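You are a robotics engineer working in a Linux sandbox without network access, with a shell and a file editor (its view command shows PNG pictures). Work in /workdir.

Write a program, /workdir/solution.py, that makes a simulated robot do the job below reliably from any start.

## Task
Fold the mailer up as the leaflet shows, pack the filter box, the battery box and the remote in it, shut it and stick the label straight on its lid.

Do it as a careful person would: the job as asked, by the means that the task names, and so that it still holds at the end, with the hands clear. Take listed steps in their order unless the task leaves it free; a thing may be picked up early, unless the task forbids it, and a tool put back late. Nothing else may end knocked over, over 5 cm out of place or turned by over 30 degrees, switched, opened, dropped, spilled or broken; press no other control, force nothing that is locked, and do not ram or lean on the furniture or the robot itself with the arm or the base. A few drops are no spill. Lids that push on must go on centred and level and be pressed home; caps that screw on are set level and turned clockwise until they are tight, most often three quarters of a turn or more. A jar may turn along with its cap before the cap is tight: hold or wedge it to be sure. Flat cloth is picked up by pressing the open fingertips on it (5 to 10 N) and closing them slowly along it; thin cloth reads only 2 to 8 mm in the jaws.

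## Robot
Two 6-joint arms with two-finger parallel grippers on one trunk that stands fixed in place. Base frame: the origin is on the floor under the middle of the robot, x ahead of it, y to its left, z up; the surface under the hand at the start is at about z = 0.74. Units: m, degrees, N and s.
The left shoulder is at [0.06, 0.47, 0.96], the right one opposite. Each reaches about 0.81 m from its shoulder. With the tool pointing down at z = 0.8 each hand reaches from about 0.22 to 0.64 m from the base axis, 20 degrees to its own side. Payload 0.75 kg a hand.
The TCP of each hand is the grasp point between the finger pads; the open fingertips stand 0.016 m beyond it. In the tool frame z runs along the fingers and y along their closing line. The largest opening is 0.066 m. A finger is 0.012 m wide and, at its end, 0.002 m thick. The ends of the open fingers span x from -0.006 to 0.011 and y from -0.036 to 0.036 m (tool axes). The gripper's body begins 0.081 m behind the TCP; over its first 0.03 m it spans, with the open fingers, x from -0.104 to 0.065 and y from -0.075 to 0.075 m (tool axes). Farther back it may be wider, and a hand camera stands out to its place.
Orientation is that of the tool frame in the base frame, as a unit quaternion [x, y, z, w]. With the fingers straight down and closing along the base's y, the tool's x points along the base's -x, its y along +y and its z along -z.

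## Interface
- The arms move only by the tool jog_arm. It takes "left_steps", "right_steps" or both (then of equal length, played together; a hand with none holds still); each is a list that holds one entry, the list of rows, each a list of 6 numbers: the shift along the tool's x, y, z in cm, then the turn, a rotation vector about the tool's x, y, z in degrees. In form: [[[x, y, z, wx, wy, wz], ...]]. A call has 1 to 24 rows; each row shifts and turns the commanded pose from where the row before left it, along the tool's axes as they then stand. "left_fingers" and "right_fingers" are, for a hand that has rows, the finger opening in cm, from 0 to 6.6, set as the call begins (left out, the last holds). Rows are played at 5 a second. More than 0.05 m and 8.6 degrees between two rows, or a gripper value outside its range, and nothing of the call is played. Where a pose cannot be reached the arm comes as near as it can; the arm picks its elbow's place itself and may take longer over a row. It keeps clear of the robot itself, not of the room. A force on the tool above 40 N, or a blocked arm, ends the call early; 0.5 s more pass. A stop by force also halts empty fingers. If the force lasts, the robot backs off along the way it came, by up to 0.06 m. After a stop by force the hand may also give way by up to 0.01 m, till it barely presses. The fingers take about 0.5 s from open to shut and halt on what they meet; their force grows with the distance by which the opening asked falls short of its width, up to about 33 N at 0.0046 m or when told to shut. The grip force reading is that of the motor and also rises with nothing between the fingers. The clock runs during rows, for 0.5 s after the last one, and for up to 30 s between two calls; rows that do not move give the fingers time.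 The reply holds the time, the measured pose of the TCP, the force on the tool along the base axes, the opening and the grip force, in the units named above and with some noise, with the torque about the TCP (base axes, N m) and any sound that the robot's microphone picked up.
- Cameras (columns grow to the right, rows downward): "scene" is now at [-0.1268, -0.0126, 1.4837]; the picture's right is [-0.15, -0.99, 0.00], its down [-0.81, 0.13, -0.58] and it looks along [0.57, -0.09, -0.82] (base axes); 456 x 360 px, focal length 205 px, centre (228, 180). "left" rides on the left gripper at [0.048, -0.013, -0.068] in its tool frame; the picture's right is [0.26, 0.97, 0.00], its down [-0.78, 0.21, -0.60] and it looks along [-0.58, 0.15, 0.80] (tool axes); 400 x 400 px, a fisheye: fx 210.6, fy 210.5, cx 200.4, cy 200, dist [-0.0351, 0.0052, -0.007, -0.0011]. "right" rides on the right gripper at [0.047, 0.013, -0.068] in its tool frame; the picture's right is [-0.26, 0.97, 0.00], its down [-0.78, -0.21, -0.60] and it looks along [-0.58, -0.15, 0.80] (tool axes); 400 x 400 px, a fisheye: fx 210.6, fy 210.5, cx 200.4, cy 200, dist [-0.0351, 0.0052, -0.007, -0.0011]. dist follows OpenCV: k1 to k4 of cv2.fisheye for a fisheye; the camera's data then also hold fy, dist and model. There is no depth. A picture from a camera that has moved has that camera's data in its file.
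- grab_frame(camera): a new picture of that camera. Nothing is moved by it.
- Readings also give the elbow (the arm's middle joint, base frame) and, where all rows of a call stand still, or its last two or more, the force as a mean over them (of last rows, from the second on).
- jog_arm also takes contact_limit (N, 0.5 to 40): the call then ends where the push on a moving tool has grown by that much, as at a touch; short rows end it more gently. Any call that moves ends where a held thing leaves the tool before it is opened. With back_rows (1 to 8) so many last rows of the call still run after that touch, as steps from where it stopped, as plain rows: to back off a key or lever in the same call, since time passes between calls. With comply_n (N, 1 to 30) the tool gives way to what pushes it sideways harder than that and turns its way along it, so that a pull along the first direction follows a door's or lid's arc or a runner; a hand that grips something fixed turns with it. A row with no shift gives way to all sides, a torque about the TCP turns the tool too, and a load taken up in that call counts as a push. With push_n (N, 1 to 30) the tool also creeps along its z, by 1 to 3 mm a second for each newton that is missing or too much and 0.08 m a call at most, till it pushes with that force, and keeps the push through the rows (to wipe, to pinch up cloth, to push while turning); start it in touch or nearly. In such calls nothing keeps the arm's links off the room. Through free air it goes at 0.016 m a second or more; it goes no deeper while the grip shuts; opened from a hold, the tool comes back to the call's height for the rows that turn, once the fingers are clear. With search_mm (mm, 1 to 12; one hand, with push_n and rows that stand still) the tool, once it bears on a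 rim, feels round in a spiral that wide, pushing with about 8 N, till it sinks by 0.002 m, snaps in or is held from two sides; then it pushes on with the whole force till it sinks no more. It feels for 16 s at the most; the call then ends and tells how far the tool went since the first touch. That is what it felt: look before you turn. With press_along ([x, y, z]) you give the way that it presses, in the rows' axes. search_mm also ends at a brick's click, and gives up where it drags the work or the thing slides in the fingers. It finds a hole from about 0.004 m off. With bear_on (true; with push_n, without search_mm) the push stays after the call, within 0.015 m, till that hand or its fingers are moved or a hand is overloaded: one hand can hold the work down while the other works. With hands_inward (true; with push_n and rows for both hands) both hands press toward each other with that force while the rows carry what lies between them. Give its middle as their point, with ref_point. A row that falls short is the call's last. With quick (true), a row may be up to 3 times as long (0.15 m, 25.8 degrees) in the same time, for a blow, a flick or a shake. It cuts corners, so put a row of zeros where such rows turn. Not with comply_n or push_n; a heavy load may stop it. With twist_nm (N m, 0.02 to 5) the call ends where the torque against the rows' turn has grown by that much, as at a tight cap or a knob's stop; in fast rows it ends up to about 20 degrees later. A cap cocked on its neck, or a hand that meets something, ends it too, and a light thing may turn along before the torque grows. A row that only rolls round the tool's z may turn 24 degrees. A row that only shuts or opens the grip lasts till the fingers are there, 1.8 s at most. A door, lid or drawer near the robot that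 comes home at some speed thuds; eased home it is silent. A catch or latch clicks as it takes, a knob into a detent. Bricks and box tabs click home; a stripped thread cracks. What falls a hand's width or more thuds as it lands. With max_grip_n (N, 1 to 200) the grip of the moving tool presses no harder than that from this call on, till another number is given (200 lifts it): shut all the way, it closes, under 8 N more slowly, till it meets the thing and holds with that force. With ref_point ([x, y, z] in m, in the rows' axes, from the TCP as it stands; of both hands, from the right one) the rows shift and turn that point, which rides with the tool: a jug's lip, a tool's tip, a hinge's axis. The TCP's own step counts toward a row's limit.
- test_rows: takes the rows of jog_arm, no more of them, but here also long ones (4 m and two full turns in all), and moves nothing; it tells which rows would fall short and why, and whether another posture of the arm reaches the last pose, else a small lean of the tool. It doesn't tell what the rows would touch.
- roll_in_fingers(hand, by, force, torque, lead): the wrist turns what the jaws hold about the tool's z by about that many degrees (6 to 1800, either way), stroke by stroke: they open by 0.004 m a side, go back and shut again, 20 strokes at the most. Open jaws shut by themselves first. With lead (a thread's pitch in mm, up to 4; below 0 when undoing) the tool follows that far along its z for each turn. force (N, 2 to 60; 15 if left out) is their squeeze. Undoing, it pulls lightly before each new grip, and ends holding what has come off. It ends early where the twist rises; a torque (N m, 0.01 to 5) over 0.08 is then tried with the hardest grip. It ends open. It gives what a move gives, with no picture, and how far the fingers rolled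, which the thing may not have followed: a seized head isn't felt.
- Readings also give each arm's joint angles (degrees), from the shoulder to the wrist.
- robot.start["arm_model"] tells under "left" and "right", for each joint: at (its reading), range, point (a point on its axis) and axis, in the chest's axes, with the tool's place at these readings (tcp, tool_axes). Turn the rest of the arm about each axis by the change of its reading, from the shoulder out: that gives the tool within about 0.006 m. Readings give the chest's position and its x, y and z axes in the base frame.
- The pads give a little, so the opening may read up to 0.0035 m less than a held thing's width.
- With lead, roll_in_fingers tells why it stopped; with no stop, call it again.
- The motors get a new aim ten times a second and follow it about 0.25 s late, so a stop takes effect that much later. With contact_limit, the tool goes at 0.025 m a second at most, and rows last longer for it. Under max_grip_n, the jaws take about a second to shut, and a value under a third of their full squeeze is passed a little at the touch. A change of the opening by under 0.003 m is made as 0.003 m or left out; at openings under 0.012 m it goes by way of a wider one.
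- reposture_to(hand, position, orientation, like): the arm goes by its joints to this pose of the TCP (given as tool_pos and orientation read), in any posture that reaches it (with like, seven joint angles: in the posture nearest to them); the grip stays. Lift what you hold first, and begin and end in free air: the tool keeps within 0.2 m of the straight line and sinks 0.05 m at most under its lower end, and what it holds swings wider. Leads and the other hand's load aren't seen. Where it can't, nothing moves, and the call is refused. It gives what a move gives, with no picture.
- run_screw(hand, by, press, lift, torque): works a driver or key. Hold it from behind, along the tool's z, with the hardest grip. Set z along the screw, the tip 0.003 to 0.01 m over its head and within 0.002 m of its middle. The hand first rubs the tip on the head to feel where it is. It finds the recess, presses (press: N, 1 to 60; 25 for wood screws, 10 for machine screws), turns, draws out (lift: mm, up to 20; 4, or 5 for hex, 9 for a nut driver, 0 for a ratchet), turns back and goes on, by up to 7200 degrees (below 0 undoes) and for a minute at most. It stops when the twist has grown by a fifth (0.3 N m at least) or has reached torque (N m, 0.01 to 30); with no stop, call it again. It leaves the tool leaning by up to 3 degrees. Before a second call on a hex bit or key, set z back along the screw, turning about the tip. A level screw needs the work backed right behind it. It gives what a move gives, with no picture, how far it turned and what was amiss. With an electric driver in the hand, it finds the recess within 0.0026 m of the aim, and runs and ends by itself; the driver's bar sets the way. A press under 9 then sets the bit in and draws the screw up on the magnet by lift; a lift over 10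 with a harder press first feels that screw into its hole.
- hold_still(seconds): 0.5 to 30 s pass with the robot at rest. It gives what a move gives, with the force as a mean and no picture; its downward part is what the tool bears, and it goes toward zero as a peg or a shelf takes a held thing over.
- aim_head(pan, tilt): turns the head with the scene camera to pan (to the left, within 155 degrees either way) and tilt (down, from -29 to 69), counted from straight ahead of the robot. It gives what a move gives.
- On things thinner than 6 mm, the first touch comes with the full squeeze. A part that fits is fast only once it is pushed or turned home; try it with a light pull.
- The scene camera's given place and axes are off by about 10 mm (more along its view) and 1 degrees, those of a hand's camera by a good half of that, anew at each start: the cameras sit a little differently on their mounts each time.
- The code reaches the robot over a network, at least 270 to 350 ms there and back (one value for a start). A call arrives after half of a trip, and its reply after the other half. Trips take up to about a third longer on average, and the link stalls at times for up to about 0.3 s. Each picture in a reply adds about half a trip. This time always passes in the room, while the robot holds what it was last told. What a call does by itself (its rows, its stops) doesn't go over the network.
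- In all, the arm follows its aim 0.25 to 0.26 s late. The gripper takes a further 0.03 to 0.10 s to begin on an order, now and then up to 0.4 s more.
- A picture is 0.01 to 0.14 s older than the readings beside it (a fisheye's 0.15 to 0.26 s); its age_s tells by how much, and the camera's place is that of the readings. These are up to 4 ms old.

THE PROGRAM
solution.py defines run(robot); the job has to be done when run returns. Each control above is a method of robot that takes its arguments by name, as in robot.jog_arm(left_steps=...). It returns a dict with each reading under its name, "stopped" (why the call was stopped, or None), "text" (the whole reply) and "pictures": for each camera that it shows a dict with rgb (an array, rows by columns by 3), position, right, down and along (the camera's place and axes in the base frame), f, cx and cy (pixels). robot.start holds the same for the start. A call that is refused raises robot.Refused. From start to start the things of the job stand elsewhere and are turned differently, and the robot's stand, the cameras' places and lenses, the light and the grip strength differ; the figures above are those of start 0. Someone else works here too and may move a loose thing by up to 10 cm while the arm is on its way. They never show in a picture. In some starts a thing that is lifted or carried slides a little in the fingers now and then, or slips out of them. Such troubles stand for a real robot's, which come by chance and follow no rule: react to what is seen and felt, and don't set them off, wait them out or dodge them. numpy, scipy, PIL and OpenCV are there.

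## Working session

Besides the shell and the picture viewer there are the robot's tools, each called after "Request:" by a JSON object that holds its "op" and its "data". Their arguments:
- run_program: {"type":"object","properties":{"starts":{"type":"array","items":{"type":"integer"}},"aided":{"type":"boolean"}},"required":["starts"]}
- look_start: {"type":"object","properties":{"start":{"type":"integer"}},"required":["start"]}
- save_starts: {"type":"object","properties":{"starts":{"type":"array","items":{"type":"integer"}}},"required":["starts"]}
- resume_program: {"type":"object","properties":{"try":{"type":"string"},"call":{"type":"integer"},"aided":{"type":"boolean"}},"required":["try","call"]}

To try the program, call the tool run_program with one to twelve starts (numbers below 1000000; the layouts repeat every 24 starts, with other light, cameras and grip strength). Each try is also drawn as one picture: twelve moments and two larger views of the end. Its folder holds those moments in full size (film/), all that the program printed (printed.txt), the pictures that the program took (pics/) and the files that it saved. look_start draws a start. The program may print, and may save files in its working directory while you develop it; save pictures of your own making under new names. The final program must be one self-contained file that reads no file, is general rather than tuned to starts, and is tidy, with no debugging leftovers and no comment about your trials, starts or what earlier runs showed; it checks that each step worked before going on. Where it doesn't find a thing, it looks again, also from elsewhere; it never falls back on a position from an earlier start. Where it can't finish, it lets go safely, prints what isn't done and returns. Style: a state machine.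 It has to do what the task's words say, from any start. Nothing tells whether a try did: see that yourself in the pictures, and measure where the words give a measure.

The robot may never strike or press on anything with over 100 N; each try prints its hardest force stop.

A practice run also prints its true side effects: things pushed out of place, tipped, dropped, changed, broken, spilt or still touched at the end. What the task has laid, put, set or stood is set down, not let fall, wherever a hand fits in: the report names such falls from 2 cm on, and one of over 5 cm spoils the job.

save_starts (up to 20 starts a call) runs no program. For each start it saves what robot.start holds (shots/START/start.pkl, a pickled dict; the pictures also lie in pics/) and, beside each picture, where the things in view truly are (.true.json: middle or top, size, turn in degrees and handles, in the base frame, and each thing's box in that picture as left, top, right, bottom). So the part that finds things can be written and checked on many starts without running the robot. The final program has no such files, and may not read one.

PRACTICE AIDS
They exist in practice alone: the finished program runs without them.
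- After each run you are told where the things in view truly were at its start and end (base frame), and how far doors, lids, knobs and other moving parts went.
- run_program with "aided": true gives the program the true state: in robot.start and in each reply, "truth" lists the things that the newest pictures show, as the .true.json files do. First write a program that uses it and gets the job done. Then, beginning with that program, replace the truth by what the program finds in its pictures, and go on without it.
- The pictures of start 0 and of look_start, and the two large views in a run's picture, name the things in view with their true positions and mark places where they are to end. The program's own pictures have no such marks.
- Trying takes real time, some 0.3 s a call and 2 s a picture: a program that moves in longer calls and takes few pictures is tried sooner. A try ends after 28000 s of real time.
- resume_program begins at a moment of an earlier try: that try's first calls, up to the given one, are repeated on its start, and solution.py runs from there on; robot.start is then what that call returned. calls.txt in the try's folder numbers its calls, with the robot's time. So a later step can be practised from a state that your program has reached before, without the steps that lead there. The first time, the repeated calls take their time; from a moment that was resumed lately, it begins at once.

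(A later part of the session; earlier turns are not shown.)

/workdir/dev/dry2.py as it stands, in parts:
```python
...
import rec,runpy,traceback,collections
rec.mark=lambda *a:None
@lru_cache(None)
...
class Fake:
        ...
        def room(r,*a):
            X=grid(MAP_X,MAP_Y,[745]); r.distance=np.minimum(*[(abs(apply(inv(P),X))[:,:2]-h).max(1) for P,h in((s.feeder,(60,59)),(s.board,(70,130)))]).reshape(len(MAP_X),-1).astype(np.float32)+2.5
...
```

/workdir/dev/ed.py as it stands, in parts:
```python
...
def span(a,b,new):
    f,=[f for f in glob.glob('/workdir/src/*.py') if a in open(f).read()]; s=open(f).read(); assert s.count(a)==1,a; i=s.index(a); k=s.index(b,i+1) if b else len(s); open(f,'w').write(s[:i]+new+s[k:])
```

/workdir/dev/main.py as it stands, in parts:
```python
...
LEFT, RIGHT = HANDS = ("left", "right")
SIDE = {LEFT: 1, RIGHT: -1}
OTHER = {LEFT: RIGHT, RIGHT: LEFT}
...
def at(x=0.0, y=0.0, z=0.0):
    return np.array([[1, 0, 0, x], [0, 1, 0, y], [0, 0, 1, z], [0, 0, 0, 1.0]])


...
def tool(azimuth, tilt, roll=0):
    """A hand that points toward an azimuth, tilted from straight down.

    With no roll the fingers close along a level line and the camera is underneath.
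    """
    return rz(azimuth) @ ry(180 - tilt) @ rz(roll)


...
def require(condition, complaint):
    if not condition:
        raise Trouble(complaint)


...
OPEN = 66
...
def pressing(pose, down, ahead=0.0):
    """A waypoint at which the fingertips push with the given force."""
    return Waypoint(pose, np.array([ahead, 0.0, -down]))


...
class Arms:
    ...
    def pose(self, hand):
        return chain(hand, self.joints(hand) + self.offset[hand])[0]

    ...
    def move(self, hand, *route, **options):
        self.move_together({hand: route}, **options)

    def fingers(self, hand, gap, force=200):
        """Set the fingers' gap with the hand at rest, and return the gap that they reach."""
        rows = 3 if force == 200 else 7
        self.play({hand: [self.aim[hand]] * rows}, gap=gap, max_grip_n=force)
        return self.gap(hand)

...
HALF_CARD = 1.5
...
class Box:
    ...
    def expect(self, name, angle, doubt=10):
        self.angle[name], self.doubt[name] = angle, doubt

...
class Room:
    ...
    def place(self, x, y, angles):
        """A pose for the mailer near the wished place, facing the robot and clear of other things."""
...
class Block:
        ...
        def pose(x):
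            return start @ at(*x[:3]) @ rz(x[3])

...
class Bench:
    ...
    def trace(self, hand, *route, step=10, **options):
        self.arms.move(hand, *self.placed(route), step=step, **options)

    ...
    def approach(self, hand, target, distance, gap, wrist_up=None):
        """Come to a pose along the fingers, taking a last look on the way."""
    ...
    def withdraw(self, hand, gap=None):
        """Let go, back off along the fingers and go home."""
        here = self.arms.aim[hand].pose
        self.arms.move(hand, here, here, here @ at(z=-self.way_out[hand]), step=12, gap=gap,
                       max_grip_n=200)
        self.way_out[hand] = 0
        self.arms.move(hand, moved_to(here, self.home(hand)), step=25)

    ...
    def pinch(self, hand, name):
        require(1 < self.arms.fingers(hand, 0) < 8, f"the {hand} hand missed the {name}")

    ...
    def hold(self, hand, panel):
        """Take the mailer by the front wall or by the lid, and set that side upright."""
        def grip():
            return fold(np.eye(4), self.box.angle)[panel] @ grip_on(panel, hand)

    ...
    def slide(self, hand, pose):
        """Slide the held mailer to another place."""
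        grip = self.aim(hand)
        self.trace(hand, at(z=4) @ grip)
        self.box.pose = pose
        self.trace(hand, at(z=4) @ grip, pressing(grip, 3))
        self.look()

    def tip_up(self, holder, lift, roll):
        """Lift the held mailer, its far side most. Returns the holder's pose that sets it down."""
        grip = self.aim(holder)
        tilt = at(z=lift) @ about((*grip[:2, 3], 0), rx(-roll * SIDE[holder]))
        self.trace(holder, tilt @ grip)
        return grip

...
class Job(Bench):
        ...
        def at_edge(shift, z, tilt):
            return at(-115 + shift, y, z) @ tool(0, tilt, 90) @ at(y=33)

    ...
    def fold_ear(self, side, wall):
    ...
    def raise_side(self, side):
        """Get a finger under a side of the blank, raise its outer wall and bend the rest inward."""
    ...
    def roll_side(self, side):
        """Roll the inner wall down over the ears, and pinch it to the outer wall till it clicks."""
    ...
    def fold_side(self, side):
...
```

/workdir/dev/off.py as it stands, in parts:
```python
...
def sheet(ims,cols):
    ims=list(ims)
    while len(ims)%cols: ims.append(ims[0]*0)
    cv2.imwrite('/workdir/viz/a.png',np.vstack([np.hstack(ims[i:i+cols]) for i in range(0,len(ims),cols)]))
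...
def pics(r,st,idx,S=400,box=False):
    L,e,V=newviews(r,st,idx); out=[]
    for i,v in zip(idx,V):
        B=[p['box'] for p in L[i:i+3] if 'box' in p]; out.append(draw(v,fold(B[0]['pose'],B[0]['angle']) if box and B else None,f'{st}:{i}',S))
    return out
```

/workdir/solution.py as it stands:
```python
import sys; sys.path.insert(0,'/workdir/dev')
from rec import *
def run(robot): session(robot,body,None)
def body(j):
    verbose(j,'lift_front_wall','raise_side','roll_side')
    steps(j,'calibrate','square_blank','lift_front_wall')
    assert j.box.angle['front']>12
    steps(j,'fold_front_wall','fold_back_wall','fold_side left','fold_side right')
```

Request:
{"op": "run_program", "data": {"starts": [2,5,8], "aided": true}}

```text
start 2: the program ran to its end; ended at 551 s after 303 calls; force stops 0; side effects: spares mailer lid is still touched; picture: runs/060_start2/film.png
truly, at the start (base frame, m): mailer middle [0.347, 0.01, 0.741], turned -69.0 degrees; filter box middle [0.444, 0.343, 0.756], turned 108.0 degrees; mailer inside top [0.351, 0.011, 0.743], turned -69.0 degrees; battery box middle [0.368, 0.319, 0.756], turned 115.0 degrees; remote middle [0.518, 0.367, 0.756], turned 102.0 degrees; label middle [0.389, -0.322, 0.815], turned -76.0 degrees; order board middle [0.449, 0.345, 0.744], turned 108.0 degrees; mailer left lid wing middle [0.465, 0.162, 0.741], turned to 0.0 degrees (shut 90.0, open 0.0); mailer left back ear middle [0.385, 0.139, 0.741], turned to 0.0 degrees (shut 90.0, open 0.0); mailer front wall middle [0.27, -0.02, 0.741], turned to 0.0 degrees (shut 90.0, open 0.0); mailer left inner wall middle [0.28, 0.186, 0.741], turned to -0.0 degrees (shut 90.0, open 0.0); mailer left front ear middle [0.233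, 0.081, 0.741], turned to -0.0 degrees (shut 90.0, open 0.0); mailer left wall top middle [0.292, 0.154, 0.741], turned to -0.0 degrees (shut 90.0, open 0.0); mailer right front ear middle [0.309, -0.12, 0.741], turned to -0.0 degrees (shut 90.0, open 0.0); mailer left outer wall middle [0.304, 0.122, 0.741], turned to -0.0 degrees (shut 90.0, open 0.0); mailer right outer wall middle [0.39, -0.102, 0.741], turned to -0.0 degrees (shut 90.0, open 0.0)
truly, at the end (base frame, m): mailer middle [0.36, -0.01, 0.741], turned -90.0 degrees; filter box middle [0.444, 0.343, 0.756], turned 108.0 degrees; mailer inside top [0.364, -0.01, 0.743], turned -90.0 degrees; battery box middle [0.368, 0.319, 0.756], turned 115.0 degrees; remote middle [0.518, 0.367, 0.756], turned 102.0 degrees; label middle [0.389, -0.322, 0.815], turned -76.0 degrees; mailer right lid wing middle [0.413, -0.11, 0.854], turned to 1.3 degrees (shut 90.0, open 0.0); mailer lid middle [0.414, -0.01, 0.854], turned to 3.8 degrees (shut 90.0, open 0.0); mailer tuck flap middle [0.412, -0.01, 0.932], turned to -0.0 degrees (shut 90.0, open 0.0); mailer right back ear middle [0.413, -0.117, 0.771], turned to -1.2 degrees (shut 90.0, open 0.0); mailer back wall middle [0.413, -0.01, 0.773], turned to 87.2 degrees (shut 90.0, open 0.0); mailer right outer wall middle [0.36, -0.13, 0.742], turned to 0.6 degrees (shut 90.0, open 0.0); mailer right front ear middle [0.303, -0.117, 0.771], turned to -1.1 degrees (shut 90.0, open 0.0); mailer left lid wing middle [0.414, 0.09, 0.854], turned to 0.0 degrees (shut 90.0, open 0.0); mailer front wall middle [0.303, -0.01, 0.772], turned to 81.1 degrees (shut 90.0, open 0.0); mailer right wall top middle [0.359, -0.165, 0.742], turned to 0.9 degrees (shut 90.0, open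 0.0)
truly, parts that move: mailer left lid wing turns from 90 (shut) to 0 (open) degrees: 0 at the start, 0 to 0 on the way, 0 at the end; mailer left back ear turns from 90 (shut) to 0 (open) degrees: 0 at the start, -23.8 to 172 on the way, 89.9 at the end; mailer front wall turns from 90 (shut) to 0 (open) degrees: 0 at the start, 0 to 138.6 on the way, 81.1 at the end; mailer left inner wall turns from 90 (shut) to 0 (open) degrees: -0 at the start, -0 to -0 on the way, -0 at the end; mailer left front ear turns from 90 (shut) to 0 (open) degrees: -0 at the start, -7.5 to 172 on the way, 90 at the end; mailer left wall top turns from 90 (shut) to 0 (open) degrees: -0 at the start, -0.1 to -0 on the way, 0 at the end; mailer right front ear turns from 90 (shut) to 0 (open) degrees: -0 at the start, -7.5 to -0 on the way, -1.1 at the end; mailer left outer wall turns from 90 (shut) to 0 (open) degrees: -0 at the start, -0 to 0.9 on the way, 0.6 at the end

start 5: the program ran to its end; ended at 199 s after 97 calls; force stops 0; side effects: none; picture: runs/060_start5/film.png
truly, at the start (base frame, m): mailer middle [0.349, -0.001, 0.742], turned -90.0 degrees; filter box middle [0.467, 0.324, 0.756], turned -74.0 degrees; mailer inside top [0.353, -0.001, 0.743], turned -90.0 degrees; battery box middle [0.544, 0.345, 0.757], turned -68.0 degrees; remote middle [0.393, 0.303, 0.757], turned -81.0 degrees; label middle [0.306, -0.354, 0.815], turned -90.0 degrees; mailer right outer wall middle [0.348, -0.121, 0.742], turned to -0.0 degrees (shut 90.0, open 0.0); mailer back wall middle [0.432, -0.001, 0.741], turned to 0.0 degrees (shut 90.0, open 0.0); mailer right back ear middle [0.43, -0.109, 0.741], turned to 0.0 degrees (shut 90.0, open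 0.0); mailer front wall middle [0.266, 0.0, 0.742], turned to -0.0 degrees (shut 90.0, open 0.0); mailer right front ear middle [0.267, -0.108, 0.742], turned to -0.0 degrees (shut 90.0, open 0.0); mailer right wall top middle [0.348, -0.156, 0.742], turned to -0.0 degrees (shut 90.0, open 0.0); mailer right inner wall middle [0.348, -0.19, 0.742], turned to -0.0 degrees (shut 90.0, open 0.0); mailer left inner wall middle [0.349, 0.188, 0.741], turned to -0.0 degrees (shut 90.0, open 0.0); mailer left wall top middle [0.349, 0.154, 0.742], turned to -0.0 degrees (shut 90.0, open 0.0); mailer lid middle [0.513, -0.002, 0.741], turned to -0.0 degrees (shut 90.0, open 0.0)
truly, at the end (base frame, m): mailer middle [0.387, -0.01, 0.742], turned -84.0 degrees; filter box middle [0.474, 0.319, 0.756], turned -71.0 degrees; mailer inside top [0.391, -0.01, 0.743], turned -84.0 degrees; remote middle [0.402, 0.295, 0.757], turned -77.0 degrees; label middle [0.306, -0.354, 0.815], turned -90.0 degrees; mailer left inner wall middle [0.368, 0.177, 0.742], turned to -0.1 degrees (shut 90.0, open 0.0); label feeder middle [0.354, -0.354, 0.777], turned -90.0 degrees; mailer left wall top middle [0.371, 0.144, 0.742], turned to -0.1 degrees (shut 90.0, open 0.0); mailer right inner wall middle [0.406, -0.198, 0.742], turned to -0.0 degrees (shut 90.0, open 0.0); mailer right wall top middle [0.403, -0.164, 0.742], turned to 0.1 degrees (shut 90.0, open 0.0); mailer right front ear middle [0.317, -0.126, 0.744], turned to 0.0 degrees (shut 90.0, open 0.0); mailer left outer wall middle [0.375, 0.109, 0.742], turned to 0.1 degrees (shut 90.0, open 0.0); mailer right outer wall middle [0.399, -0.13, 0.742], turned to 0.1 degrees (shut 90.0, open 0.0); mailer left front ear middle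 [0.295, 0.088, 0.744], turned to 0.0 degrees (shut 90.0, open 0.0); order board middle [0.47, 0.318, 0.744], turned -71.0 degrees; mailer left back ear middle [0.457, 0.105, 0.742], turned to 0.0 degrees (shut 90.0, open 0.0)
truly, parts that move: mailer right outer wall turns from 90 (shut) to 0 (open) degrees: -0 at the start, -0 to 0.1 on the way, 0.1 at the end; mailer back wall turns from 90 (shut) to 0 (open) degrees: 0 at the start, 0 to 0 on the way, 0 at the end; mailer right back ear turns from 90 (shut) to 0 (open) degrees: 0 at the start, 0 to 0 on the way, 0 at the end; mailer front wall turns from 90 (shut) to 0 (open) degrees: -0 at the start, -0 to 4.2 on the way, 4.2 at the end; mailer right front ear turns from 90 (shut) to 0 (open) degrees: -0 at the start, -0 to -0 on the way, 0 at the end; mailer right wall top turns from 90 (shut) to 0 (open) degrees: -0 at the start, -0 to 0.1 on the way, 0.1 at the end; mailer right inner wall turns from 90 (shut) to 0 (open) degrees: -0 at the start, -0 to -0 on the way, -0 at the end; mailer left inner wall turns from 90 (shut) to 0 (open) degrees: -0 at the start, -0.1 to -0 on the way, -0.1 at the end

start 8: the program ran to its end; ended at 193 s after 98 calls; force stops 0; side effects: none; picture: runs/060_start8/film.png
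truly, at the start (base frame, m): mailer middle [0.35, -0.162, 0.741], turned -64.0 degrees; filter box middle [0.411, 0.181, 0.756], turned -105.0 degrees; mailer inside top [0.354, -0.161, 0.743], turned -64.0 degrees; battery box middle [0.488, 0.16, 0.756], turned -98.0 degrees; remote middle [0.337, 0.202, 0.756], turned -111.0 degrees; label middle [0.322, -0.478, 0.815], turned -81.0 degrees; order board middle [0.406, 0.183, 0.744], turned -105.0 degrees; mailer right outer wall middle [0.403, -0.27, 0.741], turned to -0.0 degrees (shut 90.0, open 0.0); mailer front wall middle [0.276, -0.199, 0.741], turned to 0.0 degrees (shut 90.0, open 0.0); mailer right front ear middle [0.324, -0.295, 0.741], turned to -0.0 degrees (shut 90.0, open 0.0); mailer back wall middle [0.425, -0.126, 0.741], turned to -0.0 degrees (shut 90.0, open 0.0); mailer right back ear middle [0.471, -0.223, 0.741], turned to 0.0 degrees (shut 90.0, open 0.0); mailer right wall top middle [0.418, -0.302, 0.741], turned to -0.0 degrees (shut 90.0, open 0.0); mailer left lid wing middle [0.454, 0.0, 0.741], turned to 0.0 degrees (shut 90.0, open 0.0); mailer left back ear middle [0.376, -0.03, 0.741], turned to 0.0 degrees (shut 90.0, open 0.0); mailer right inner wall middle [0.433, -0.332, 0.741], turned to -0.0 degrees (shut 90.0, open 0.0)
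truly, at the end (base frame, m): mailer middle [0.397, -0.127, 0.742], turned -82.0 degrees; filter box middle [0.411, 0.181, 0.756], turned -105.0 degrees; mailer inside top [0.401, -0.126, 0.743], turned -82.0 degrees; battery box middle [0.488, 0.16, 0.756], turned -98.0 degrees; remote middle [0.337, 0.202, 0.756], turned -111.0 degrees; label middle [0.322, -0.478, 0.815], turned -81.0 degrees; mailer right front ear middle [0.331, -0.244, 0.746], turned to 0.0 degrees (shut 90.0, open 0.0); order board middle [0.406, 0.183, 0.744], turned -105.0 degrees; mailer right outer wall middle [0.413, -0.246, 0.742], turned to 0.1 degrees (shut 90.0, open 0.0); mailer right wall top middle [0.418, -0.28, 0.742], turned to 0.0 degrees (shut 90.0, open 0.0); mailer right inner wall middle [0.422, -0.314, 0.742], turned to -0.0 degrees (shut 90.0, open 0.0); mailer left inner wall middle [0.373, 0.06, 0.742], turned to 0.0 degrees (shut 90.0, open 0.0); mailer front wall middle [0.316, -0.138, 0.746], turned to 9.1 degrees (shut 90.0, open 0.0); mailer right back ear middle [0.492, -0.223, 0.742], turned to 0.0 degrees (shut 90.0, open 0.0); mailer left wall top middle [0.377, 0.027, 0.742], turned to 0.1 degrees (shut 90.0, open 0.0); label feeder middle [0.369, -0.47, 0.777], turned -81.0 degrees
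truly, parts that move: mailer right outer wall turns from 90 (shut) to 0 (open) degrees: -0 at the start, -0 to 0.1 on the way, 0.1 at the end; mailer front wall turns from 90 (shut) to 0 (open) degrees: 0 at the start, 0 to 11.1 on the way, 9.1 at the end; mailer right front ear turns from 90 (shut) to 0 (open) degrees: -0 at the start, -0 to -0 on the way, 0 at the end; mailer back wall turns from 90 (shut) to 0 (open) degrees: -0 at the start, -0 to -0 on the way, -0 at the end; mailer right back ear turns from 90 (shut) to 0 (open) degrees: 0 at the start, 0 to 0 on the way, 0 at the end; mailer right wall top turns from 90 (shut) to 0 (open) degrees: -0 at the start, -0 to -0 on the way, 0 at the end; mailer left lid wing turns from 90 (shut) to 0 (open) degrees: 0 at the start, 0 to 0 on the way, 0 at the end; mailer left back ear turns from 90 (shut) to 0 (open) degrees: 0 at the start, 0 to 0 on the way, 0 at the end
```

```bash
cd /workdir; dev/o | grep -v 'approach (.*)$\|^==' | cut -c1-200
```

```text
## 060_start2
20 square_blank (353,10,21) a97 e(6,-0,-0)
23 square_blank (395,-18,3) a98 e(5,-1,0)
31  .lift_f:1183 r[-86 -71 1] d[-6.7 0.3 -0.6] g66.1 tilt 0
33  .lift_f:1186 r[-85 -72 0] d[-3.4 0.2 -0.4] g65.5 tilt 0
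35  .lift_f:1187 r[-84 -71 -1] d[-2.2 0.4 -0.7] g60.9 tilt 0
37  .lift_f:1188 r[-75 -72 22] d[-1.7 0.3 -1.6] g59.7 front=44 tilt 0
39  .lift_f:1189 l[-20 63 2] d[ 0.4 0.4 -1. ] g0.0 tilt 0
41  .lift_f:1190 r[-82 -72 64] d[-0.1 0.1 -0.1] g66.1 front=21 tilt 0
43  .lift_f:1191 l[-22 62 39] d[-1.7 -0.7 -3.5] g0.0 tilt 0
46 lift_front_wall (397,-17,3) a96 e(6,0,-1) front=21
55 fold_front_wall (406,-18,3) a90 e(5,-1,-0) front=82
61 fold_back_wall/hold (407,-18,3) a95 e(6,0,-0) front=91
64 fold_back_wall/slide (361,-0,5) a94 e(6,-0,-0)
67 fold_back_wall (360,-0,3) a94 e(6,-0,-0) front=81 back=81
73 fold_side/hold (359,-1,2) a92 e(6,0,-1) front=91
76 fold_side/slide (366,-10,-0) a94 e(7,1,-0)
82 fold_side/fold_ear (367,-11,-1) a92 e(7,0,-1) back=78 lfe=101
85 fold_side/hold/approach (367,-10,-1) a88 e(7,1,-1) front=82
88 fold_side/hold (367,-10,-1) a93 e(7,1,-0) back=89
94 fold_side/fold_ear (366,-11,-1) a93 e(7,-0,-0) lbe=102[93]
97 fold_side/raise_side/approach (366,-10,-1) a89 e(7,1,-0) tilt1
99  .raise_:1288 r[ 50 -72 153] d[-1. 0.6 -2.3] g1.7 back=81 tilt 9
101  .raise_:1289 l[-20 196 61] d[-0.2 -1.8 -1.1] g0.0 tilt 9
103  .raise_:1290 l[-20 182 60] d[ 0.1 -0.6 -0.2] g0.0 r[ 54 -46 132] d[2.9 0.8 9. ] g2.0 back=88 lid=4 tilt 0
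105  .raise_:1291 l[-18 38 58] d[ 1.8 -1. 1.1] g0.0 tilt 0
107  .raise_:1295 r[ 53 -46 131] d[2.6 1.2 8.9] g1.7 tilt 0
110 fold_side/raise_side (368,-9,-1) a90 e(7,-0,-0) lt=0[31] li=-0[-22]
113 fold_side/slide (367,-10,-1) a91 e(7,-0,-0)
118  .roll_s:1309 l[ 2 69 66] d[ 1.6 -1.9 0.8] g66.1 tilt 0
120  .roll_s:1314 l[ 0 71 56] d[-0.4 0.4 -1.2] g62.9 tilt 0
122  .roll_s:1314 l[ 0 72 49] d[-0.2 0.4 -1.4] g62.9 tilt 0
124  .roll_s:1314 l[ 0 73 43] d[ 0.1 0.2 -0.9] g58.0 tilt 0
126  .roll_s:1314 l[ 0 73 36] d[ 0.3 0. -0.7] g53.1 tilt 0
128  .roll_s:1314 l[ 0 75 27] d[ 0.1 0.5 -1.8] g47.0 tilt 0
130  .roll_s:1314 l[ 0 77 21] d[ 0.2 0.8 -2.1] g40.0 tilt 0
132  .roll_s:1314 l[ 0 79 15] d[ 0.2 0.1 -2.3] g31.0 tilt 0
134  .roll_s:1314 l[ 1 82 11] d[ 0.5 0.9 -1.9] g20.9 tilt 0
136  .roll_s:1314 l[ 2 85 9] d[ 1.7 0.4 -0.7] g9.9 lfe=95 lbe=94 tilt 0
138  .roll_s:1315 l[ 1 86 9] d[ 0.8 0.4 -0.6] g1.7 lfe=90 lbe=90 tilt 0
EXC ['steps:43', 'fold_side:1335', 'roll_side:1319', 'require:111'] Trouble('the left wall did not click home')
141  (365,-9,-0) a92 e(5,1,-0) lt=0[25]
## 060_start5
20 square_blank (353,-6,-1) a98 e(4,-5,-1)
23 square_blank (389,-19,4) a97 e(5,-7,-1)
31  .lift_f:1183 r[-83 -70 2] d[-4.3 0.3 -0.2] g65.9 tilt 0
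33  .lift_f:1186 r[-84 -71 0] d[-1.7 -0.1 -0.5] g65.9 tilt 0
35  .lift_f:1187 r[-83 -71 0] d[-1.5 -0.2 -0.3] g65.5 tilt 0
37  .lift_f:1188 r[-73 -76 15] d[ 0.7 -4.6 -9. ] g30.3 front=4 tilt 0
39  .lift_f:1189 l[-19 64 1] d[ 0.8 0.5 -1. ] g0.0 tilt 0
41  .lift_f:1190 r[-81 -72 62] d[ 0.4 -0.8 -1.9] g65.9 tilt 0
43  .lift_f:1191 l[-21 64 39] d[-1.5 -0.2 -3.4] g0.0 tilt 0
46 lift_front_wall (392,-17,5) a95 e(5,-7,-1)
EXC [] AssertionError()
49  (392,-17,5) a96 e(5,-7,-1)
## 060_start8
20 square_blank (348,-167,25) a99 e(-2,-5,-1)
23 square_blank (391,-135,5) a99 e(-2,-6,-0)
31  .lift_f:1183 r[-82 -38 2] d[-2.7 -3. -0.1] g65.9 tilt 0
33  .lift_f:1186 r[-83 -39 0] d[-0.8 -3.7 -0.3] g65.6 tilt 0
35  .lift_f:1187 r[-84 -38 0] d[-1.4 -3. -0.3] g61.0 tilt 0
37  .lift_f:1188 r[-74 -38 18] d[-0.5 -3. -5.9] g40.8 front=11 tilt 0
39  .lift_f:1189 l[-19 101 2] d[ 1. 1.2 -0.6] g0.0 tilt 0
41  .lift_f:1190 r[-83 -36 63] d[-1.2 -1. -1.2] g65.9 front=9 tilt 0
43  .lift_f:1191 l[-20 100 42] d[-0.5 0. -0.4] g0.0 tilt 0
46 lift_front_wall (395,-132,7) a99 e(-2,-5,-1) front=9
EXC [] AssertionError()
49  (396,-132,7) a99 e(-1,-5,-1)
```

```bash
cd /workdir
sed -i 's/^rec.mark=lambda \*a:None/rec.mark=rec.verbose=lambda *a:None/' dev/dry2.py
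dev/ed <<'E'
span('''        def at_edge(shift''','''        self.box.expect("front", 18)''','''        def at_edge(shift, z):
            return at(-114 + shift, y, z) @ tool(0, 6, 90) @ at(y=OPEN / 2)

        def pivoted(angle, z=HALF_CARD):
            return at(-48, y, z) @ tool(0, 3 - angle, 90) @ at(y=-OPEN / 2)

        self.approach(LEFT, at(z=25) @ presser, 30, 0)
        self.approach(RIGHT, at_edge(-5, 6), 30, OPEN)
        self.trace(RIGHT, at_edge(-5, -HALF_CARD), pressing(at_edge(-5, -HALF_CARD), 2),
                   pressing(at_edge(4, -HALF_CARD), 2, 4), step=2)
        pushed = (inv(self.box.pose) @ self.arms.pose(RIGHT) - at_edge(0, 0))[0, 3]
        self.box.pose = self.box.pose @ at(pushed)
        self.trace(RIGHT, pressing(pivoted(0), 3, 2), pressing(pivoted(0), 22, 4))
        self.trace(LEFT, at(z=5) @ presser, presser, pressing(presser, 12), step=4)
        require(self.arms.fingers(RIGHT, 0, force=15) > 55, "the fingers missed the front edge")
        self.trace(RIGHT, *[pressing(pivoted(angle), 22, 5) for angle in range(3, 49, 3)])
        self.trace(RIGHT, pivoted(48), pivoted(48, 20), pivoted(10, 60), gap=OPEN, max_grip_n=200)
        self.trace(LEFT, presser, at(z=40) @ presser)
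''')
sub('''        self.way_out = dict.fromkeys(HANDS, 0)
''','''        self.way_out = dict.fromkeys(HANDS, 0)
        self.holding = dict.fromkeys(HANDS)
''')
sub('''        self.way_out[hand] = 0
        self.arms.move(hand, moved_to''','''        self.way_out[hand], self.holding[hand] = 0, None
        self.arms.move(hand, moved_to''')
sub('''        self.approach(hand, grip(), *((70, 45) if panel == "front" else (95, 40)))
        self.pinch(hand, panel)
''','''        if self.holding[hand] == panel:
            return
        if self.holding[hand]:
            self.withdraw(hand, 30)
        self.approach(hand, grip(), *((70, 45) if panel == "front" else (95, 40)))
        self.pinch(hand, panel)
        self.holding[hand] = panel
''')
sub("self.box.expect(wall, 91, 2)","self.box.expect(wall, 91, 3)")
sub("self.tip_up(holder, 35, 12)","self.tip_up(holder, 40, 12)")
span('''    def fold_side(self, side):''',None,'''    def fold_side(self, side):
        holder = OTHER[side]
        steady = "lid" if side == LEFT else "front"
        self.hold(holder, steady)
        self.slide(holder, self.room.place(365, 30 - 40 * SIDE[side], self.box.angle))
        self.fold_ear(side, "back")
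        self.hold(holder, "front")
        self.fold_ear(side, "front")
        self.raise_side(side)
        self.slide(holder, self.room.place(365, 30 - 20 * SIDE[side], self.box.angle))
        self.hold(holder, steady)
        self.roll_side(side)
        self.withdraw(holder, 30)


''')
E
python dev/dry2.py '[2,8]' | grep -v back_wall
```

```text
calibrate:1134/watch:1060/call:239 r-elbow -13  @2 [2]
fold_front_wall:1224/call:239 hands 7 r.f+/f- @8 [2, 8]
fold_front_wall:1226/call:239 hands 1 r.f+/f- @2 [2, 8]
fold_side:1342/roll_side:1321/call:239 hands 7 r.rail/cam @2 [2]
fold_side:1339/raise_side:1298/call:239 l-sing 0  @8 [8]
fold_side:1339/raise_side:1301/withdraw:1053/call:239 l-sing 0  @8 [8]
```

Request:
{"op": "run_program", "data": {"starts": [2,5,8], "aided": true}}

```text
start 2: the program ran to its end; ended at 279 s after 133 calls; force stops 0; side effects: none; picture: runs/061_start2/film.png
truly, at the start (base frame, m): mailer middle [0.347, 0.01, 0.741], turned -69.0 degrees; filter box middle [0.444, 0.343, 0.756], turned 108.0 degrees; mailer inside top [0.351, 0.011, 0.743], turned -69.0 degrees; battery box middle [0.368, 0.319, 0.756], turned 115.0 degrees; remote middle [0.518, 0.367, 0.756], turned 102.0 degrees; label middle [0.389, -0.322, 0.815], turned -76.0 degrees; order board middle [0.449, 0.345, 0.744], turned 108.0 degrees; mailer left lid wing middle [0.465, 0.162, 0.741], turned to 0.0 degrees (shut 90.0, open 0.0); mailer left back ear middle [0.385, 0.139, 0.741], turned to 0.0 degrees (shut 90.0, open 0.0); mailer front wall middle [0.27, -0.02, 0.741], turned to 0.0 degrees (shut 90.0, open 0.0); mailer left inner wall middle [0.28, 0.186, 0.741], turned to -0.0 degrees (shut 90.0, open 0.0); mailer left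 front ear middle [0.233, 0.081, 0.741], turned to -0.0 degrees (shut 90.0, open 0.0); mailer left wall top middle [0.292, 0.154, 0.741], turned to -0.0 degrees (shut 90.0, open 0.0); mailer right front ear middle [0.309, -0.12, 0.741], turned to -0.0 degrees (shut 90.0, open 0.0); mailer left outer wall middle [0.304, 0.122, 0.741], turned to -0.0 degrees (shut 90.0, open 0.0); mailer right outer wall middle [0.39, -0.102, 0.741], turned to -0.0 degrees (shut 90.0, open 0.0)
truly, at the end (base frame, m): mailer middle [0.458, -0.014, 0.742], turned -90.0 degrees; filter box middle [0.444, 0.343, 0.756], turned 108.0 degrees; mailer inside top [0.462, -0.014, 0.743], turned -90.0 degrees; battery box middle [0.368, 0.319, 0.756], turned 115.0 degrees; remote middle [0.518, 0.367, 0.756], turned 102.0 degrees; label middle [0.389, -0.322, 0.815], turned -76.0 degrees; mailer front wall middle [0.379, -0.014, 0.755], turned to 26.2 degrees (shut 90.0, open 0.0); mailer right front ear middle [0.38, -0.122, 0.755], turned to -0.1 degrees (shut 90.0, open 0.0); mailer right outer wall middle [0.458, -0.134, 0.742], turned to 0.0 degrees (shut 90.0, open 0.0); mailer left front ear middle [0.38, 0.093, 0.755], turned to 0.6 degrees (shut 90.0, open 0.0); mailer right wall top middle [0.458, -0.169, 0.742], turned to 0.1 degrees (shut 90.0, open 0.0); mailer right inner wall middle [0.458, -0.203, 0.742], turned to 0.1 degrees (shut 90.0, open 0.0); mailer back wall middle [0.541, -0.014, 0.742], turned to -0.0 degrees (shut 90.0, open 0.0); mailer left outer wall middle [0.458, 0.106, 0.742], turned to 0.0 degrees (shut 90.0, open 0.0); mailer right back ear middle [0.54, -0.121, 0.742], turned to 0.0 degrees (shut 90.0, open 0.0); mailer left wall top middle [0.458, 0.141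, 0.742], turned to -0.0 degrees (shut 90.0, open 0.0)
truly, parts that move: mailer left lid wing turns from 90 (shut) to 0 (open) degrees: 0 at the start, 0 to 0.9 on the way, 0.9 at the end; mailer left back ear turns from 90 (shut) to 0 (open) degrees: 0 at the start, 0 to 0.6 on the way, 0.6 at the end; mailer front wall turns from 90 (shut) to 0 (open) degrees: 0 at the start, 0 to 62.3 on the way, 26.2 at the end; mailer left inner wall turns from 90 (shut) to 0 (open) degrees: -0 at the start, -0 to -0 on the way, 0 at the end; mailer left front ear turns from 90 (shut) to 0 (open) degrees: -0 at the start, -0 to 0.6 on the way, 0.6 at the end; mailer left wall top turns from 90 (shut) to 0 (open) degrees: -0 at the start, -0 to -0 on the way, -0 at the end; mailer right front ear turns from 90 (shut) to 0 (open) degrees: -0 at the start, -0.1 to -0 on the way, -0.1 at the end; mailer left outer wall turns from 90 (shut) to 0 (open) degrees: -0 at the start, -0 to 0.5 on the way, 0 at the end

start 5: the program ran to its end; ended at 612 s after 318 calls; force stops 0; side effects: spares mailer lid is still touched; picture: runs/061_start5/film.png
truly, at the start (base frame, m): mailer middle [0.349, -0.001, 0.742], turned -90.0 degrees; filter box middle [0.467, 0.324, 0.756], turned -74.0 degrees; mailer inside top [0.353, -0.001, 0.743], turned -90.0 degrees; battery box middle [0.544, 0.345, 0.757], turned -68.0 degrees; remote middle [0.393, 0.303, 0.757], turned -81.0 degrees; label middle [0.306, -0.354, 0.815], turned -90.0 degrees; mailer right outer wall middle [0.348, -0.121, 0.742], turned to -0.0 degrees (shut 90.0, open 0.0); mailer back wall middle [0.432, -0.001, 0.741], turned to 0.0 degrees (shut 90.0, open 0.0); mailer right back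 ear middle [0.43, -0.109, 0.741], turned to 0.0 degrees (shut 90.0, open 0.0); mailer front wall middle [0.266, 0.0, 0.742], turned to -0.0 degrees (shut 90.0, open 0.0); mailer right front ear middle [0.267, -0.108, 0.742], turned to -0.0 degrees (shut 90.0, open 0.0); mailer right wall top middle [0.348, -0.156, 0.742], turned to -0.0 degrees (shut 90.0, open 0.0); mailer right inner wall middle [0.348, -0.19, 0.742], turned to -0.0 degrees (shut 90.0, open 0.0); mailer left inner wall middle [0.349, 0.188, 0.741], turned to -0.0 degrees (shut 90.0, open 0.0); mailer left wall top middle [0.349, 0.154, 0.742], turned to -0.0 degrees (shut 90.0, open 0.0); mailer lid middle [0.513, -0.002, 0.741], turned to -0.0 degrees (shut 90.0, open 0.0)
truly, at the end (base frame, m): mailer middle [0.359, 0.015, 0.742], turned -89.0 degrees; filter box middle [0.475, 0.327, 0.756], turned -73.0 degrees; mailer inside top [0.363, 0.015, 0.744], turned -89.0 degrees; battery box middle [0.552, 0.349, 0.756], turned -66.0 degrees; remote middle [0.402, 0.304, 0.756], turned -79.0 degrees; label middle [0.306, -0.354, 0.815], turned -90.0 degrees; mailer right lid wing middle [0.412, -0.085, 0.856], turned to 1.2 degrees (shut 90.0, open 0.0); mailer lid middle [0.411, 0.015, 0.856], turned to 2.3 degrees (shut 90.0, open 0.0); mailer tuck flap middle [0.409, 0.015, 0.934], turned to -0.0 degrees (shut 90.0, open 0.0); mailer right back ear middle [0.413, -0.092, 0.773], turned to -1.1 degrees (shut 90.0, open 0.0); mailer back wall middle [0.412, 0.015, 0.775], turned to 88.1 degrees (shut 90.0, open 0.0); mailer right outer wall middle [0.361, -0.105, 0.742], turned to 0.4 degrees (shut 90.0, open 0.0); mailer right front ear middle [0.304, -0.093, 0.771], turned to -1.0 degrees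 (shut 90.0, open 0.0); mailer front wall middle [0.304, 0.014, 0.772], turned to 82.9 degrees (shut 90.0, open 0.0); mailer left lid wing middle [0.41, 0.115, 0.856], turned to 0.6 degrees (shut 90.0, open 0.0); mailer right wall top middle [0.361, -0.14, 0.743], turned to 1.2 degrees (shut 90.0, open 0.0)
truly, parts that move: mailer right outer wall turns from 90 (shut) to 0 (open) degrees: -0 at the start, -0 to 2.6 on the way, 0.4 at the end; mailer back wall turns from 90 (shut) to 0 (open) degrees: 0 at the start, -0.3 to 139.9 on the way, 88.1 at the end; mailer right back ear turns from 90 (shut) to 0 (open) degrees: 0 at the start, -1.3 to 0.5 on the way, -1.1 at the end; mailer front wall turns from 90 (shut) to 0 (open) degrees: -0 at the start, -0 to 140.3 on the way, 82.9 at the end; mailer right front ear turns from 90 (shut) to 0 (open) degrees: -0 at the start, -11.1 to -0 on the way, -1 at the end; mailer right wall top turns from 90 (shut) to 0 (open) degrees: -0 at the start, -0 to 1.3 on the way, 1.2 at the end; mailer right inner wall turns from 90 (shut) to 0 (open) degrees: -0 at the start, -0 to 1.3 on the way, 1.3 at the end; mailer left inner wall turns from 90 (shut) to 0 (open) degrees: -0 at the start, -0.6 to 110.8 on the way, 63 at the end

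start 8: the program ran to its end; ended at 590 s after 318 calls; force stops 0; side effects: spares mailer lid is still touched; picture: runs/061_start8/film.png
truly, at the start (base frame, m): mailer middle [0.35, -0.162, 0.741], turned -64.0 degrees; filter box middle [0.411, 0.181, 0.756], turned -105.0 degrees; mailer inside top [0.354, -0.161, 0.743], turned -64.0 degrees; battery box middle [0.488, 0.16, 0.756], turned -98.0 degrees; remote middle [0.337, 0.202, 0.756], turned -111.0 degrees; label middle [0.322, -0.478, 0.815], turned -81.0 degrees; order board middle [0.406, 0.183, 0.744], turned -105.0 degrees; mailer right outer wall middle [0.403, -0.27, 0.741], turned to -0.0 degrees (shut 90.0, open 0.0); mailer front wall middle [0.276, -0.199, 0.741], turned to 0.0 degrees (shut 90.0, open 0.0); mailer right front ear middle [0.324, -0.295, 0.741], turned to -0.0 degrees (shut 90.0, open 0.0); mailer back wall middle [0.425, -0.126, 0.741], turned to -0.0 degrees (shut 90.0, open 0.0); mailer right back ear middle [0.471, -0.223, 0.741], turned to 0.0 degrees (shut 90.0, open 0.0); mailer right wall top middle [0.418, -0.302, 0.741], turned to -0.0 degrees (shut 90.0, open 0.0); mailer left lid wing middle [0.454, 0.0, 0.741], turned to 0.0 degrees (shut 90.0, open 0.0); mailer left back ear middle [0.376, -0.03, 0.741], turned to 0.0 degrees (shut 90.0, open 0.0); mailer right inner wall middle [0.433, -0.332, 0.741], turned to -0.0 degrees (shut 90.0, open 0.0)
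truly, at the end (base frame, m): mailer middle [0.361, -0.046, 0.743], turned -88.0 degrees; filter box middle [0.411, 0.181, 0.756], turned -105.0 degrees; mailer inside top [0.365, -0.046, 0.744], turned -88.0 degrees; battery box middle [0.488, 0.16, 0.756], turned -98.0 degrees; remote middle [0.337, 0.202, 0.756], turned -111.0 degrees; label middle [0.322, -0.478, 0.815], turned -81.0 degrees; mailer right lid wing middle [0.418, -0.145, 0.856], turned to 1.3 degrees (shut 90.0, open 0.0); mailer lid middle [0.415, -0.045, 0.856], turned to 3.1 degrees (shut 90.0, open 0.0); mailer tuck flap middle [0.414, -0.045, 0.934], turned to 0.2 degrees (shut 90.0, open 0.0); mailer right back ear middle [0.418, -0.152, 0.773], turned to -1.2 degrees (shut 90.0, open 0.0); mailer back wall middle [0.414, -0.044, 0.775], turned to 86.5 degrees (shut 90.0, open 0.0); mailer right outer wall middle [0.365, -0.166, 0.742], turned to 0.2 degrees (shut 90.0, open 0.0); mailer right front ear middle [0.302, -0.156, 0.769], turned to 0.0 degrees (shut 90.0, open 0.0); mailer left lid wing middle [0.411, 0.055, 0.856], turned to 0.4 degrees (shut 90.0, open 0.0); mailer front wall middle [0.298, -0.048, 0.77], turned to 68.4 degrees (shut 90.0, open 0.0); mailer right wall top middle [0.366, -0.201, 0.743], turned to 1.1 degrees (shut 90.0, open 0.0)
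truly, parts that move: mailer right outer wall turns from 90 (shut) to 0 (open) degrees: -0 at the start, -0 to 2.6 on the way, 0.2 at the end; mailer front wall turns from 90 (shut) to 0 (open) degrees: 0 at the start, 0 to 123.4 on the way, 68.4 at the end; mailer right front ear turns from 90 (shut) to 0 (open) degrees: -0 at the start, -0 to -0 on the way, 0 at the end; mailer back wall turns from 90 (shut) to 0 (open) degrees: -0 at the start, -0 to 135.5 on the way, 86.5 at the end; mailer right back ear turns from 90 (shut) to 0 (open) degrees: 0 at the start, -1.4 to 0.9 on the way, -1.2 at the end; mailer right wall top turns from 90 (shut) to 0 (open) degrees: -0 at the start, -0 to 1.3 on the way, 1.1 at the end; mailer left lid wing turns from 90 (shut) to 0 (open) degrees: 0 at the start, 0 to 0.4 on the way, 0.4 at the end; mailer left back ear turns from 90 (shut) to 0 (open) degrees: 0 at the start, -35.3 to 172 on the way, 90.6 at the end
```

```bash
cd /workdir; dev/o | grep -v 'e(.*)$\|^==' | sed 's/ tilt 0//' | cut -c1-200
```

```text
## 061_start2
31  .lift_f:1189 r[-78 -72 2] d[-0.7 0.1 -0. ] g66.1
33  .lift_f:1193 r[-80 -73 0] d[ 1.2 -0.8 0.3] g65.8
35  .lift_f:1194 l[-20 64 1] d[ 0.3 0.7 -1.2] g0.0
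37  .lift_f:1195 r[-83 -72 0] d[-1.8 -0.6 -0.1] g57.7
39  .lift_f:1196 r[-72 -73 24] d[-0.9 -0.6 -0.7] g57.1 front=47
41  .lift_f:1197 r[-82 -72 64] d[-1.1 -0.2 -0.3] g66.1 front=19
43  .lift_f:1198 l[-20 63 40] d[ 0. 0.4 -2.6] g0.0
46 lift_front_wall (392,-17,5) a96 e(6,0,0) front=19
55 fold_front_wall (417,-14,-0) a79 e(-41,-0,-0) front=26[84]
## 061_start5
31  .lift_f:1189 r[-75 -71 2] d[ 2.3 -0.9 0.3] g65.9
33  .lift_f:1193 r[-80 -71 0] d[ 0.6 -1. 0.2] g65.9
35  .lift_f:1194 l[-21 66 2] d[-0.7 1.4 -0.9] g0.0
37  .lift_f:1195 r[-83 -71 0] d[-2. -0.9 0. ] g58.8
39  .lift_f:1196 r[-72 -72 24] d[-0.9 -1.6 -0.6] g57.0 front=47
41  .lift_f:1197 r[-81 -71 63] d[-0.4 -0.7 -0.9] g65.9 front=17
43  .lift_f:1198 l[-20 66 40] d[-0.2 1.1 -2.6] g0.0
46 lift_front_wall (396,-20,5) a95 e(4,-6,-1) front=17
55 fold_front_wall (405,-18,6) a96 e(6,-6,-0) front=83
61 fold_back_wall/hold (406,-18,6) a96 e(5,-7,-1) front=91
67 fold_back_wall (363,1,0) a98 e(6,-5,-1) front=82[86] back=81
73 fold_side/hold (364,-1,1) a98 e(6,-6,-0) back=90
76 fold_side/slide (363,-7,0) a98 e(6,-6,-1) front=82
82 fold_side/fold_ear (363,-9,0) a98 e(6,-6,-1) lbe=102[98]
85 fold_side/hold/approach (361,-10,-2) a97 e(6,-6,-1) back=82
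88 fold_side/hold (364,-10,-1) a97 e(7,-6,-0) front=91
94 fold_side/fold_ear (364,-10,-1) a97 e(6,-7,-0) back=79 lfe=101
99  .raise_:1295 r[-54 -45 73] d[ 0.4 -2.4 -1.3] g1.9 front=82 ro=3 tilt 15
101  .raise_:1296 l[-20 200 60] d[-0.3 1.7 -1.8] g0.0 front=80 lo=5 lt=4 li=3 tilt 15
103  .raise_:1297 l[-21 183 58] d[-1.4 0.3 -2.2] g0.0 r[-53 -38 35] d[ 1.6 -2.9 -0.3] g1.9 front=91 lo=33 lt=9 li=8 ro=1
105  .raise_:1298 l[-20 37 60] d[-0.3 -2.1 2.4] g0.0 lo=91 lt=75 li=30
107  .raise_:1302 r[-54 -38 36] d[ 0.8 -2.6 0.2] g1.9 lbe=97 lo=62 lt=47 li=15
110 fold_side/raise_side (364,-11,-2) a92 e(6,-7,-1) tilt1 lo=62[50] lt=47[52]
116 fold_side/hold/approach (364,10,0) a87 e(6,-6,-1) front=83 lo=50 lt=42[53]
119 fold_side/hold (366,10,0) a94 e(7,-6,-1) back=89
122 fold_side/roll_side/approach (364,9,0) a97 e(5,-7,-1) lfe=101[92]
124  .roll_s:1316 l[ 0 70 64] d[-0.1 -0.8 -0.8] g65.9 lid=2 lo=91 lt=72 li=23
126  .roll_s:1321 l[ 0 70 57] d[ 0.5 -0.9 -0.2] g62.9 lt=78 li=25
128  .roll_s:1321 l[ 1 70 51] d[ 0.7 -1.3 0.8] g59.9 li=35
130  .roll_s:1321 l[ 1 71 46] d[ 0.8 -1.8 2.3] g57.3 lfe=100 lt=74 li=46
132  .roll_s:1321 l[ 0 72 37] d[ 0.3 -1.6 0.7] g53.3 lfe=93 lt=86 li=43
134  .roll_s:1321 l[ 0 73 30] d[-0. -1.5 0.3] g47.4 lfe=89 lbe=93 lo=88 lt=90 li=48
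136  .roll_s:1321 l[ 0 74 24] d[ 0.2 -2.2 0.9] g39.6 lbe=91 li=57 tilt 1
138  .roll_s:1321 l[ 0 77 18] d[ 0.4 -1.8 0.9] g30.7 li=66 tilt 1
140  .roll_s:1321 l[ 1 78 16] d[ 1.5 -3.1 2.9] g22.2 lt=86 li=79
   ! fold_side/roll_side/trace/move/move_together/play stopped in row 2 (left hand): the held thing left the tool; the commanded pose is now the measured one
142  .roll_s:1321 l[ 3 83 14] d[ 3.4 -2. 3.9] g8.1 lbe=90 lo=90 lt=69 li=111 tilt 1
144  .roll_s:1322 l[ 3 83 14] d[ 3.4 -1.9 3.9] g8.1 tilt 1
147  (365,8,0) a94 e(6,-7,-1) tilt1 lo=52 lt=52 li=63[4]
## 061_start8
31  .lift_f:1189 r[-75 -38 2] d[ 2.1 -3.2 -0.4] g65.9
33  .lift_f:1193 r[-80 -39 -1] d[ 1.1 -3.5 -0.3] g65.6
35  .lift_f:1194 l[-18 102 1] d[ 1.7 1.9 -1.3] g0.0
37  .lift_f:1195 r[-83 -38 -1] d[-1.6 -3.5 -0.7] g57.8
39  .lift_f:1196 r[-72 -39 24] d[ 0.1 -3.7 -1.3] g57.5 front=47
41  .lift_f:1197 r[-82 -35 62] d[-0.9 -0.6 -2.3] g65.9 front=20
43  .lift_f:1198 l[-20 101 41] d[-0.4 0.7 -1.2] g0.0
46 lift_front_wall (395,-138,7) a98 e(-3,-5,-1) front=20
55 fold_front_wall (418,-137,6) a98 e(-3,-6,-1) front=72[87]
61 fold_back_wall/hold (419,-137,5) a98 e(-2,-6,-1) front=90
67 fold_back_wall (380,-128,27) a91 e(-2,-5,-1) front=72[84] back=76 lbe=-11 rfe=0[-5]
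73 fold_side/hold (376,-130,27) a96 e(-3,-5,-1) back=89
76 fold_side/slide (364,-121,-0) a97 e(-1,-4,-1) front=72
82 fold_side/fold_ear (363,-122,0) a94 e(-2,-5,-1) lbe=102
85 fold_side/hold/approach (361,-125,-3) a90 e(-2,-4,-1) back=76
88 fold_side/hold (364,-125,-2) a90 e(-1,-5,-1) front=90 back=74
94 fold_side/fold_ear (365,-127,-4) a94 e(-2,-6,-1) lfe=101
97 fold_side/raise_side/approach (365,-127,-3) a95 e(-2,-6,-0) front=91[82]
99  .raise_:1295 r[-56 -43 74] d[-1.5 -1.4 -0.7] g1.9 front=81 ro=3 ri=4 tilt 15
101  .raise_:1296 l[-15 203 59] d[ 4.8 5.2 -2.8] g0.0 front=78 back=72 lo=4 lt=8 li=8 tilt 15
103  .raise_:1297 l[-18 184 59] d[ 2.2 1.6 -0.9] g0.0 r[-55 -36 38] d[-0.7 -1.5 2. ] g1.9 front=91 lo=26 lt=14 li=13 ro=1
105  .raise_:1298 l[-18 37 61] d[ 1.5 -2.9 3.6] g0.0 lo=91 lt=72 li=31
107  .raise_:1302 r[-55 -33 39] d[-0.4 1. 3.3] g1.9 lo=51 lt=45 li=17 ri=1 tilt 1
110 fold_side/raise_side (362,-125,-3) a96 e(-1,-6,-1) tilt1 front=90 lo=51 lt=45[50]
116 fold_side/hold/approach (367,-48,1) a91 e(0,-4,-1) front=72[81] lt=40[51] li=16[7]
119 fold_side/hold (363,-50,1) a95 e(0,-4,-1) front=72 back=88
122 fold_side/roll_side/approach (362,-52,1) a97 e(-1,-6,-1) lt=40[46]
124  .roll_s:1316 l[ 0 70 67] d[-0.1 -0.9 2.3] g65.9 lid=2 lo=90 lt=68 li=24
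126  .roll_s:1321 l[ 0 70 61] d[ 0.1 -1. 3.8] g62.9 lt=72 li=28
128  .roll_s:1321 l[ 0 69 56] d[ 0.2 -2.3 5.5] g59.9 lt=67 li=40
130  .roll_s:1321 l[ 0 70 48] d[ 0.5 -2.7 4.1] g57.2 lfe=99 lt=60 li=61
132  .roll_s:1321 l[ 1 72 40] d[ 1.2 -1.5 3.4] g53.2 lfe=93 lt=66 tilt 1
134  .roll_s:1321 l[ 1 72 33] d[ 0.8 -2.2 4. ] g47.5 lfe=89 lbe=97 lo=88 li=71 tilt 1
136  .roll_s:1321 l[ 1 73 27] d[ 1.1 -3. 3.8] g39.4 lbe=94 lt=64 li=82 tilt 1
138  .roll_s:1321 l[ 1 76 21] d[ 0.7 -2.3 3.9] g30.8 front=70 lbe=92 lt=61 li=96 tilt 1
140  .roll_s:1321 l[ 1 78 17] d[ 1.2 -3.4 4.5] g22.4 lt=57 li=108 tilt 1
   ! fold_side/roll_side/trace/move/move_together/play stopped in row 2 (left hand): the held thing left the tool; the commanded pose is now the measured one
142  .roll_s:1321 l[ 2 82 16] d[ 1.7 -2.8 5.8] g11.9 lbe=90 lo=90 lt=53 li=122 tilt 1
144  .roll_s:1322 l[ 2 83 15] d[ 2.3 -1.8 5.4] g8.1 lt=58 tilt 1
147  (359,-51,1) a92 e(-2,-5,-1) tilt1 lfe=86[96] lo=52 lt=41[45] li=72[9]
```

```bash
cd /workdir
grep '^==' runs/061_start2/out.txt runs/061_start5/out.txt; dev/py <<'E'
sheet(pics(61,8,[53,54,55],500,True)+pics(61,2,[50,51,52],500,True),3)
E
```

```text
runs/061_start2/out.txt:== calibrate call 2 t2
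runs/061_start2/out.txt:== square_blank call 38 t81
runs/061_start2/out.txt:== lift_front_wall call 53 t122
runs/061_start2/out.txt:== fold_front_wall call 94 t189
runs/061_start2/out.txt:== fold_back_wall call 122 t259
runs/061_start2/out.txt:== end call 133 t277
runs/061_start5/out.txt:== calibrate call 2 t2
runs/061_start5/out.txt:== square_blank call 38 t85
runs/061_start5/out.txt:== lift_front_wall call 53 t125
runs/061_start5/out.txt:== fold_front_wall call 94 t198
runs/061_start5/out.txt:== fold_back_wall call 122 t270
runs/061_start5/out.txt:== fold_side left call 162 t366
runs/061_start5/out.txt:== end call 318 t611
```

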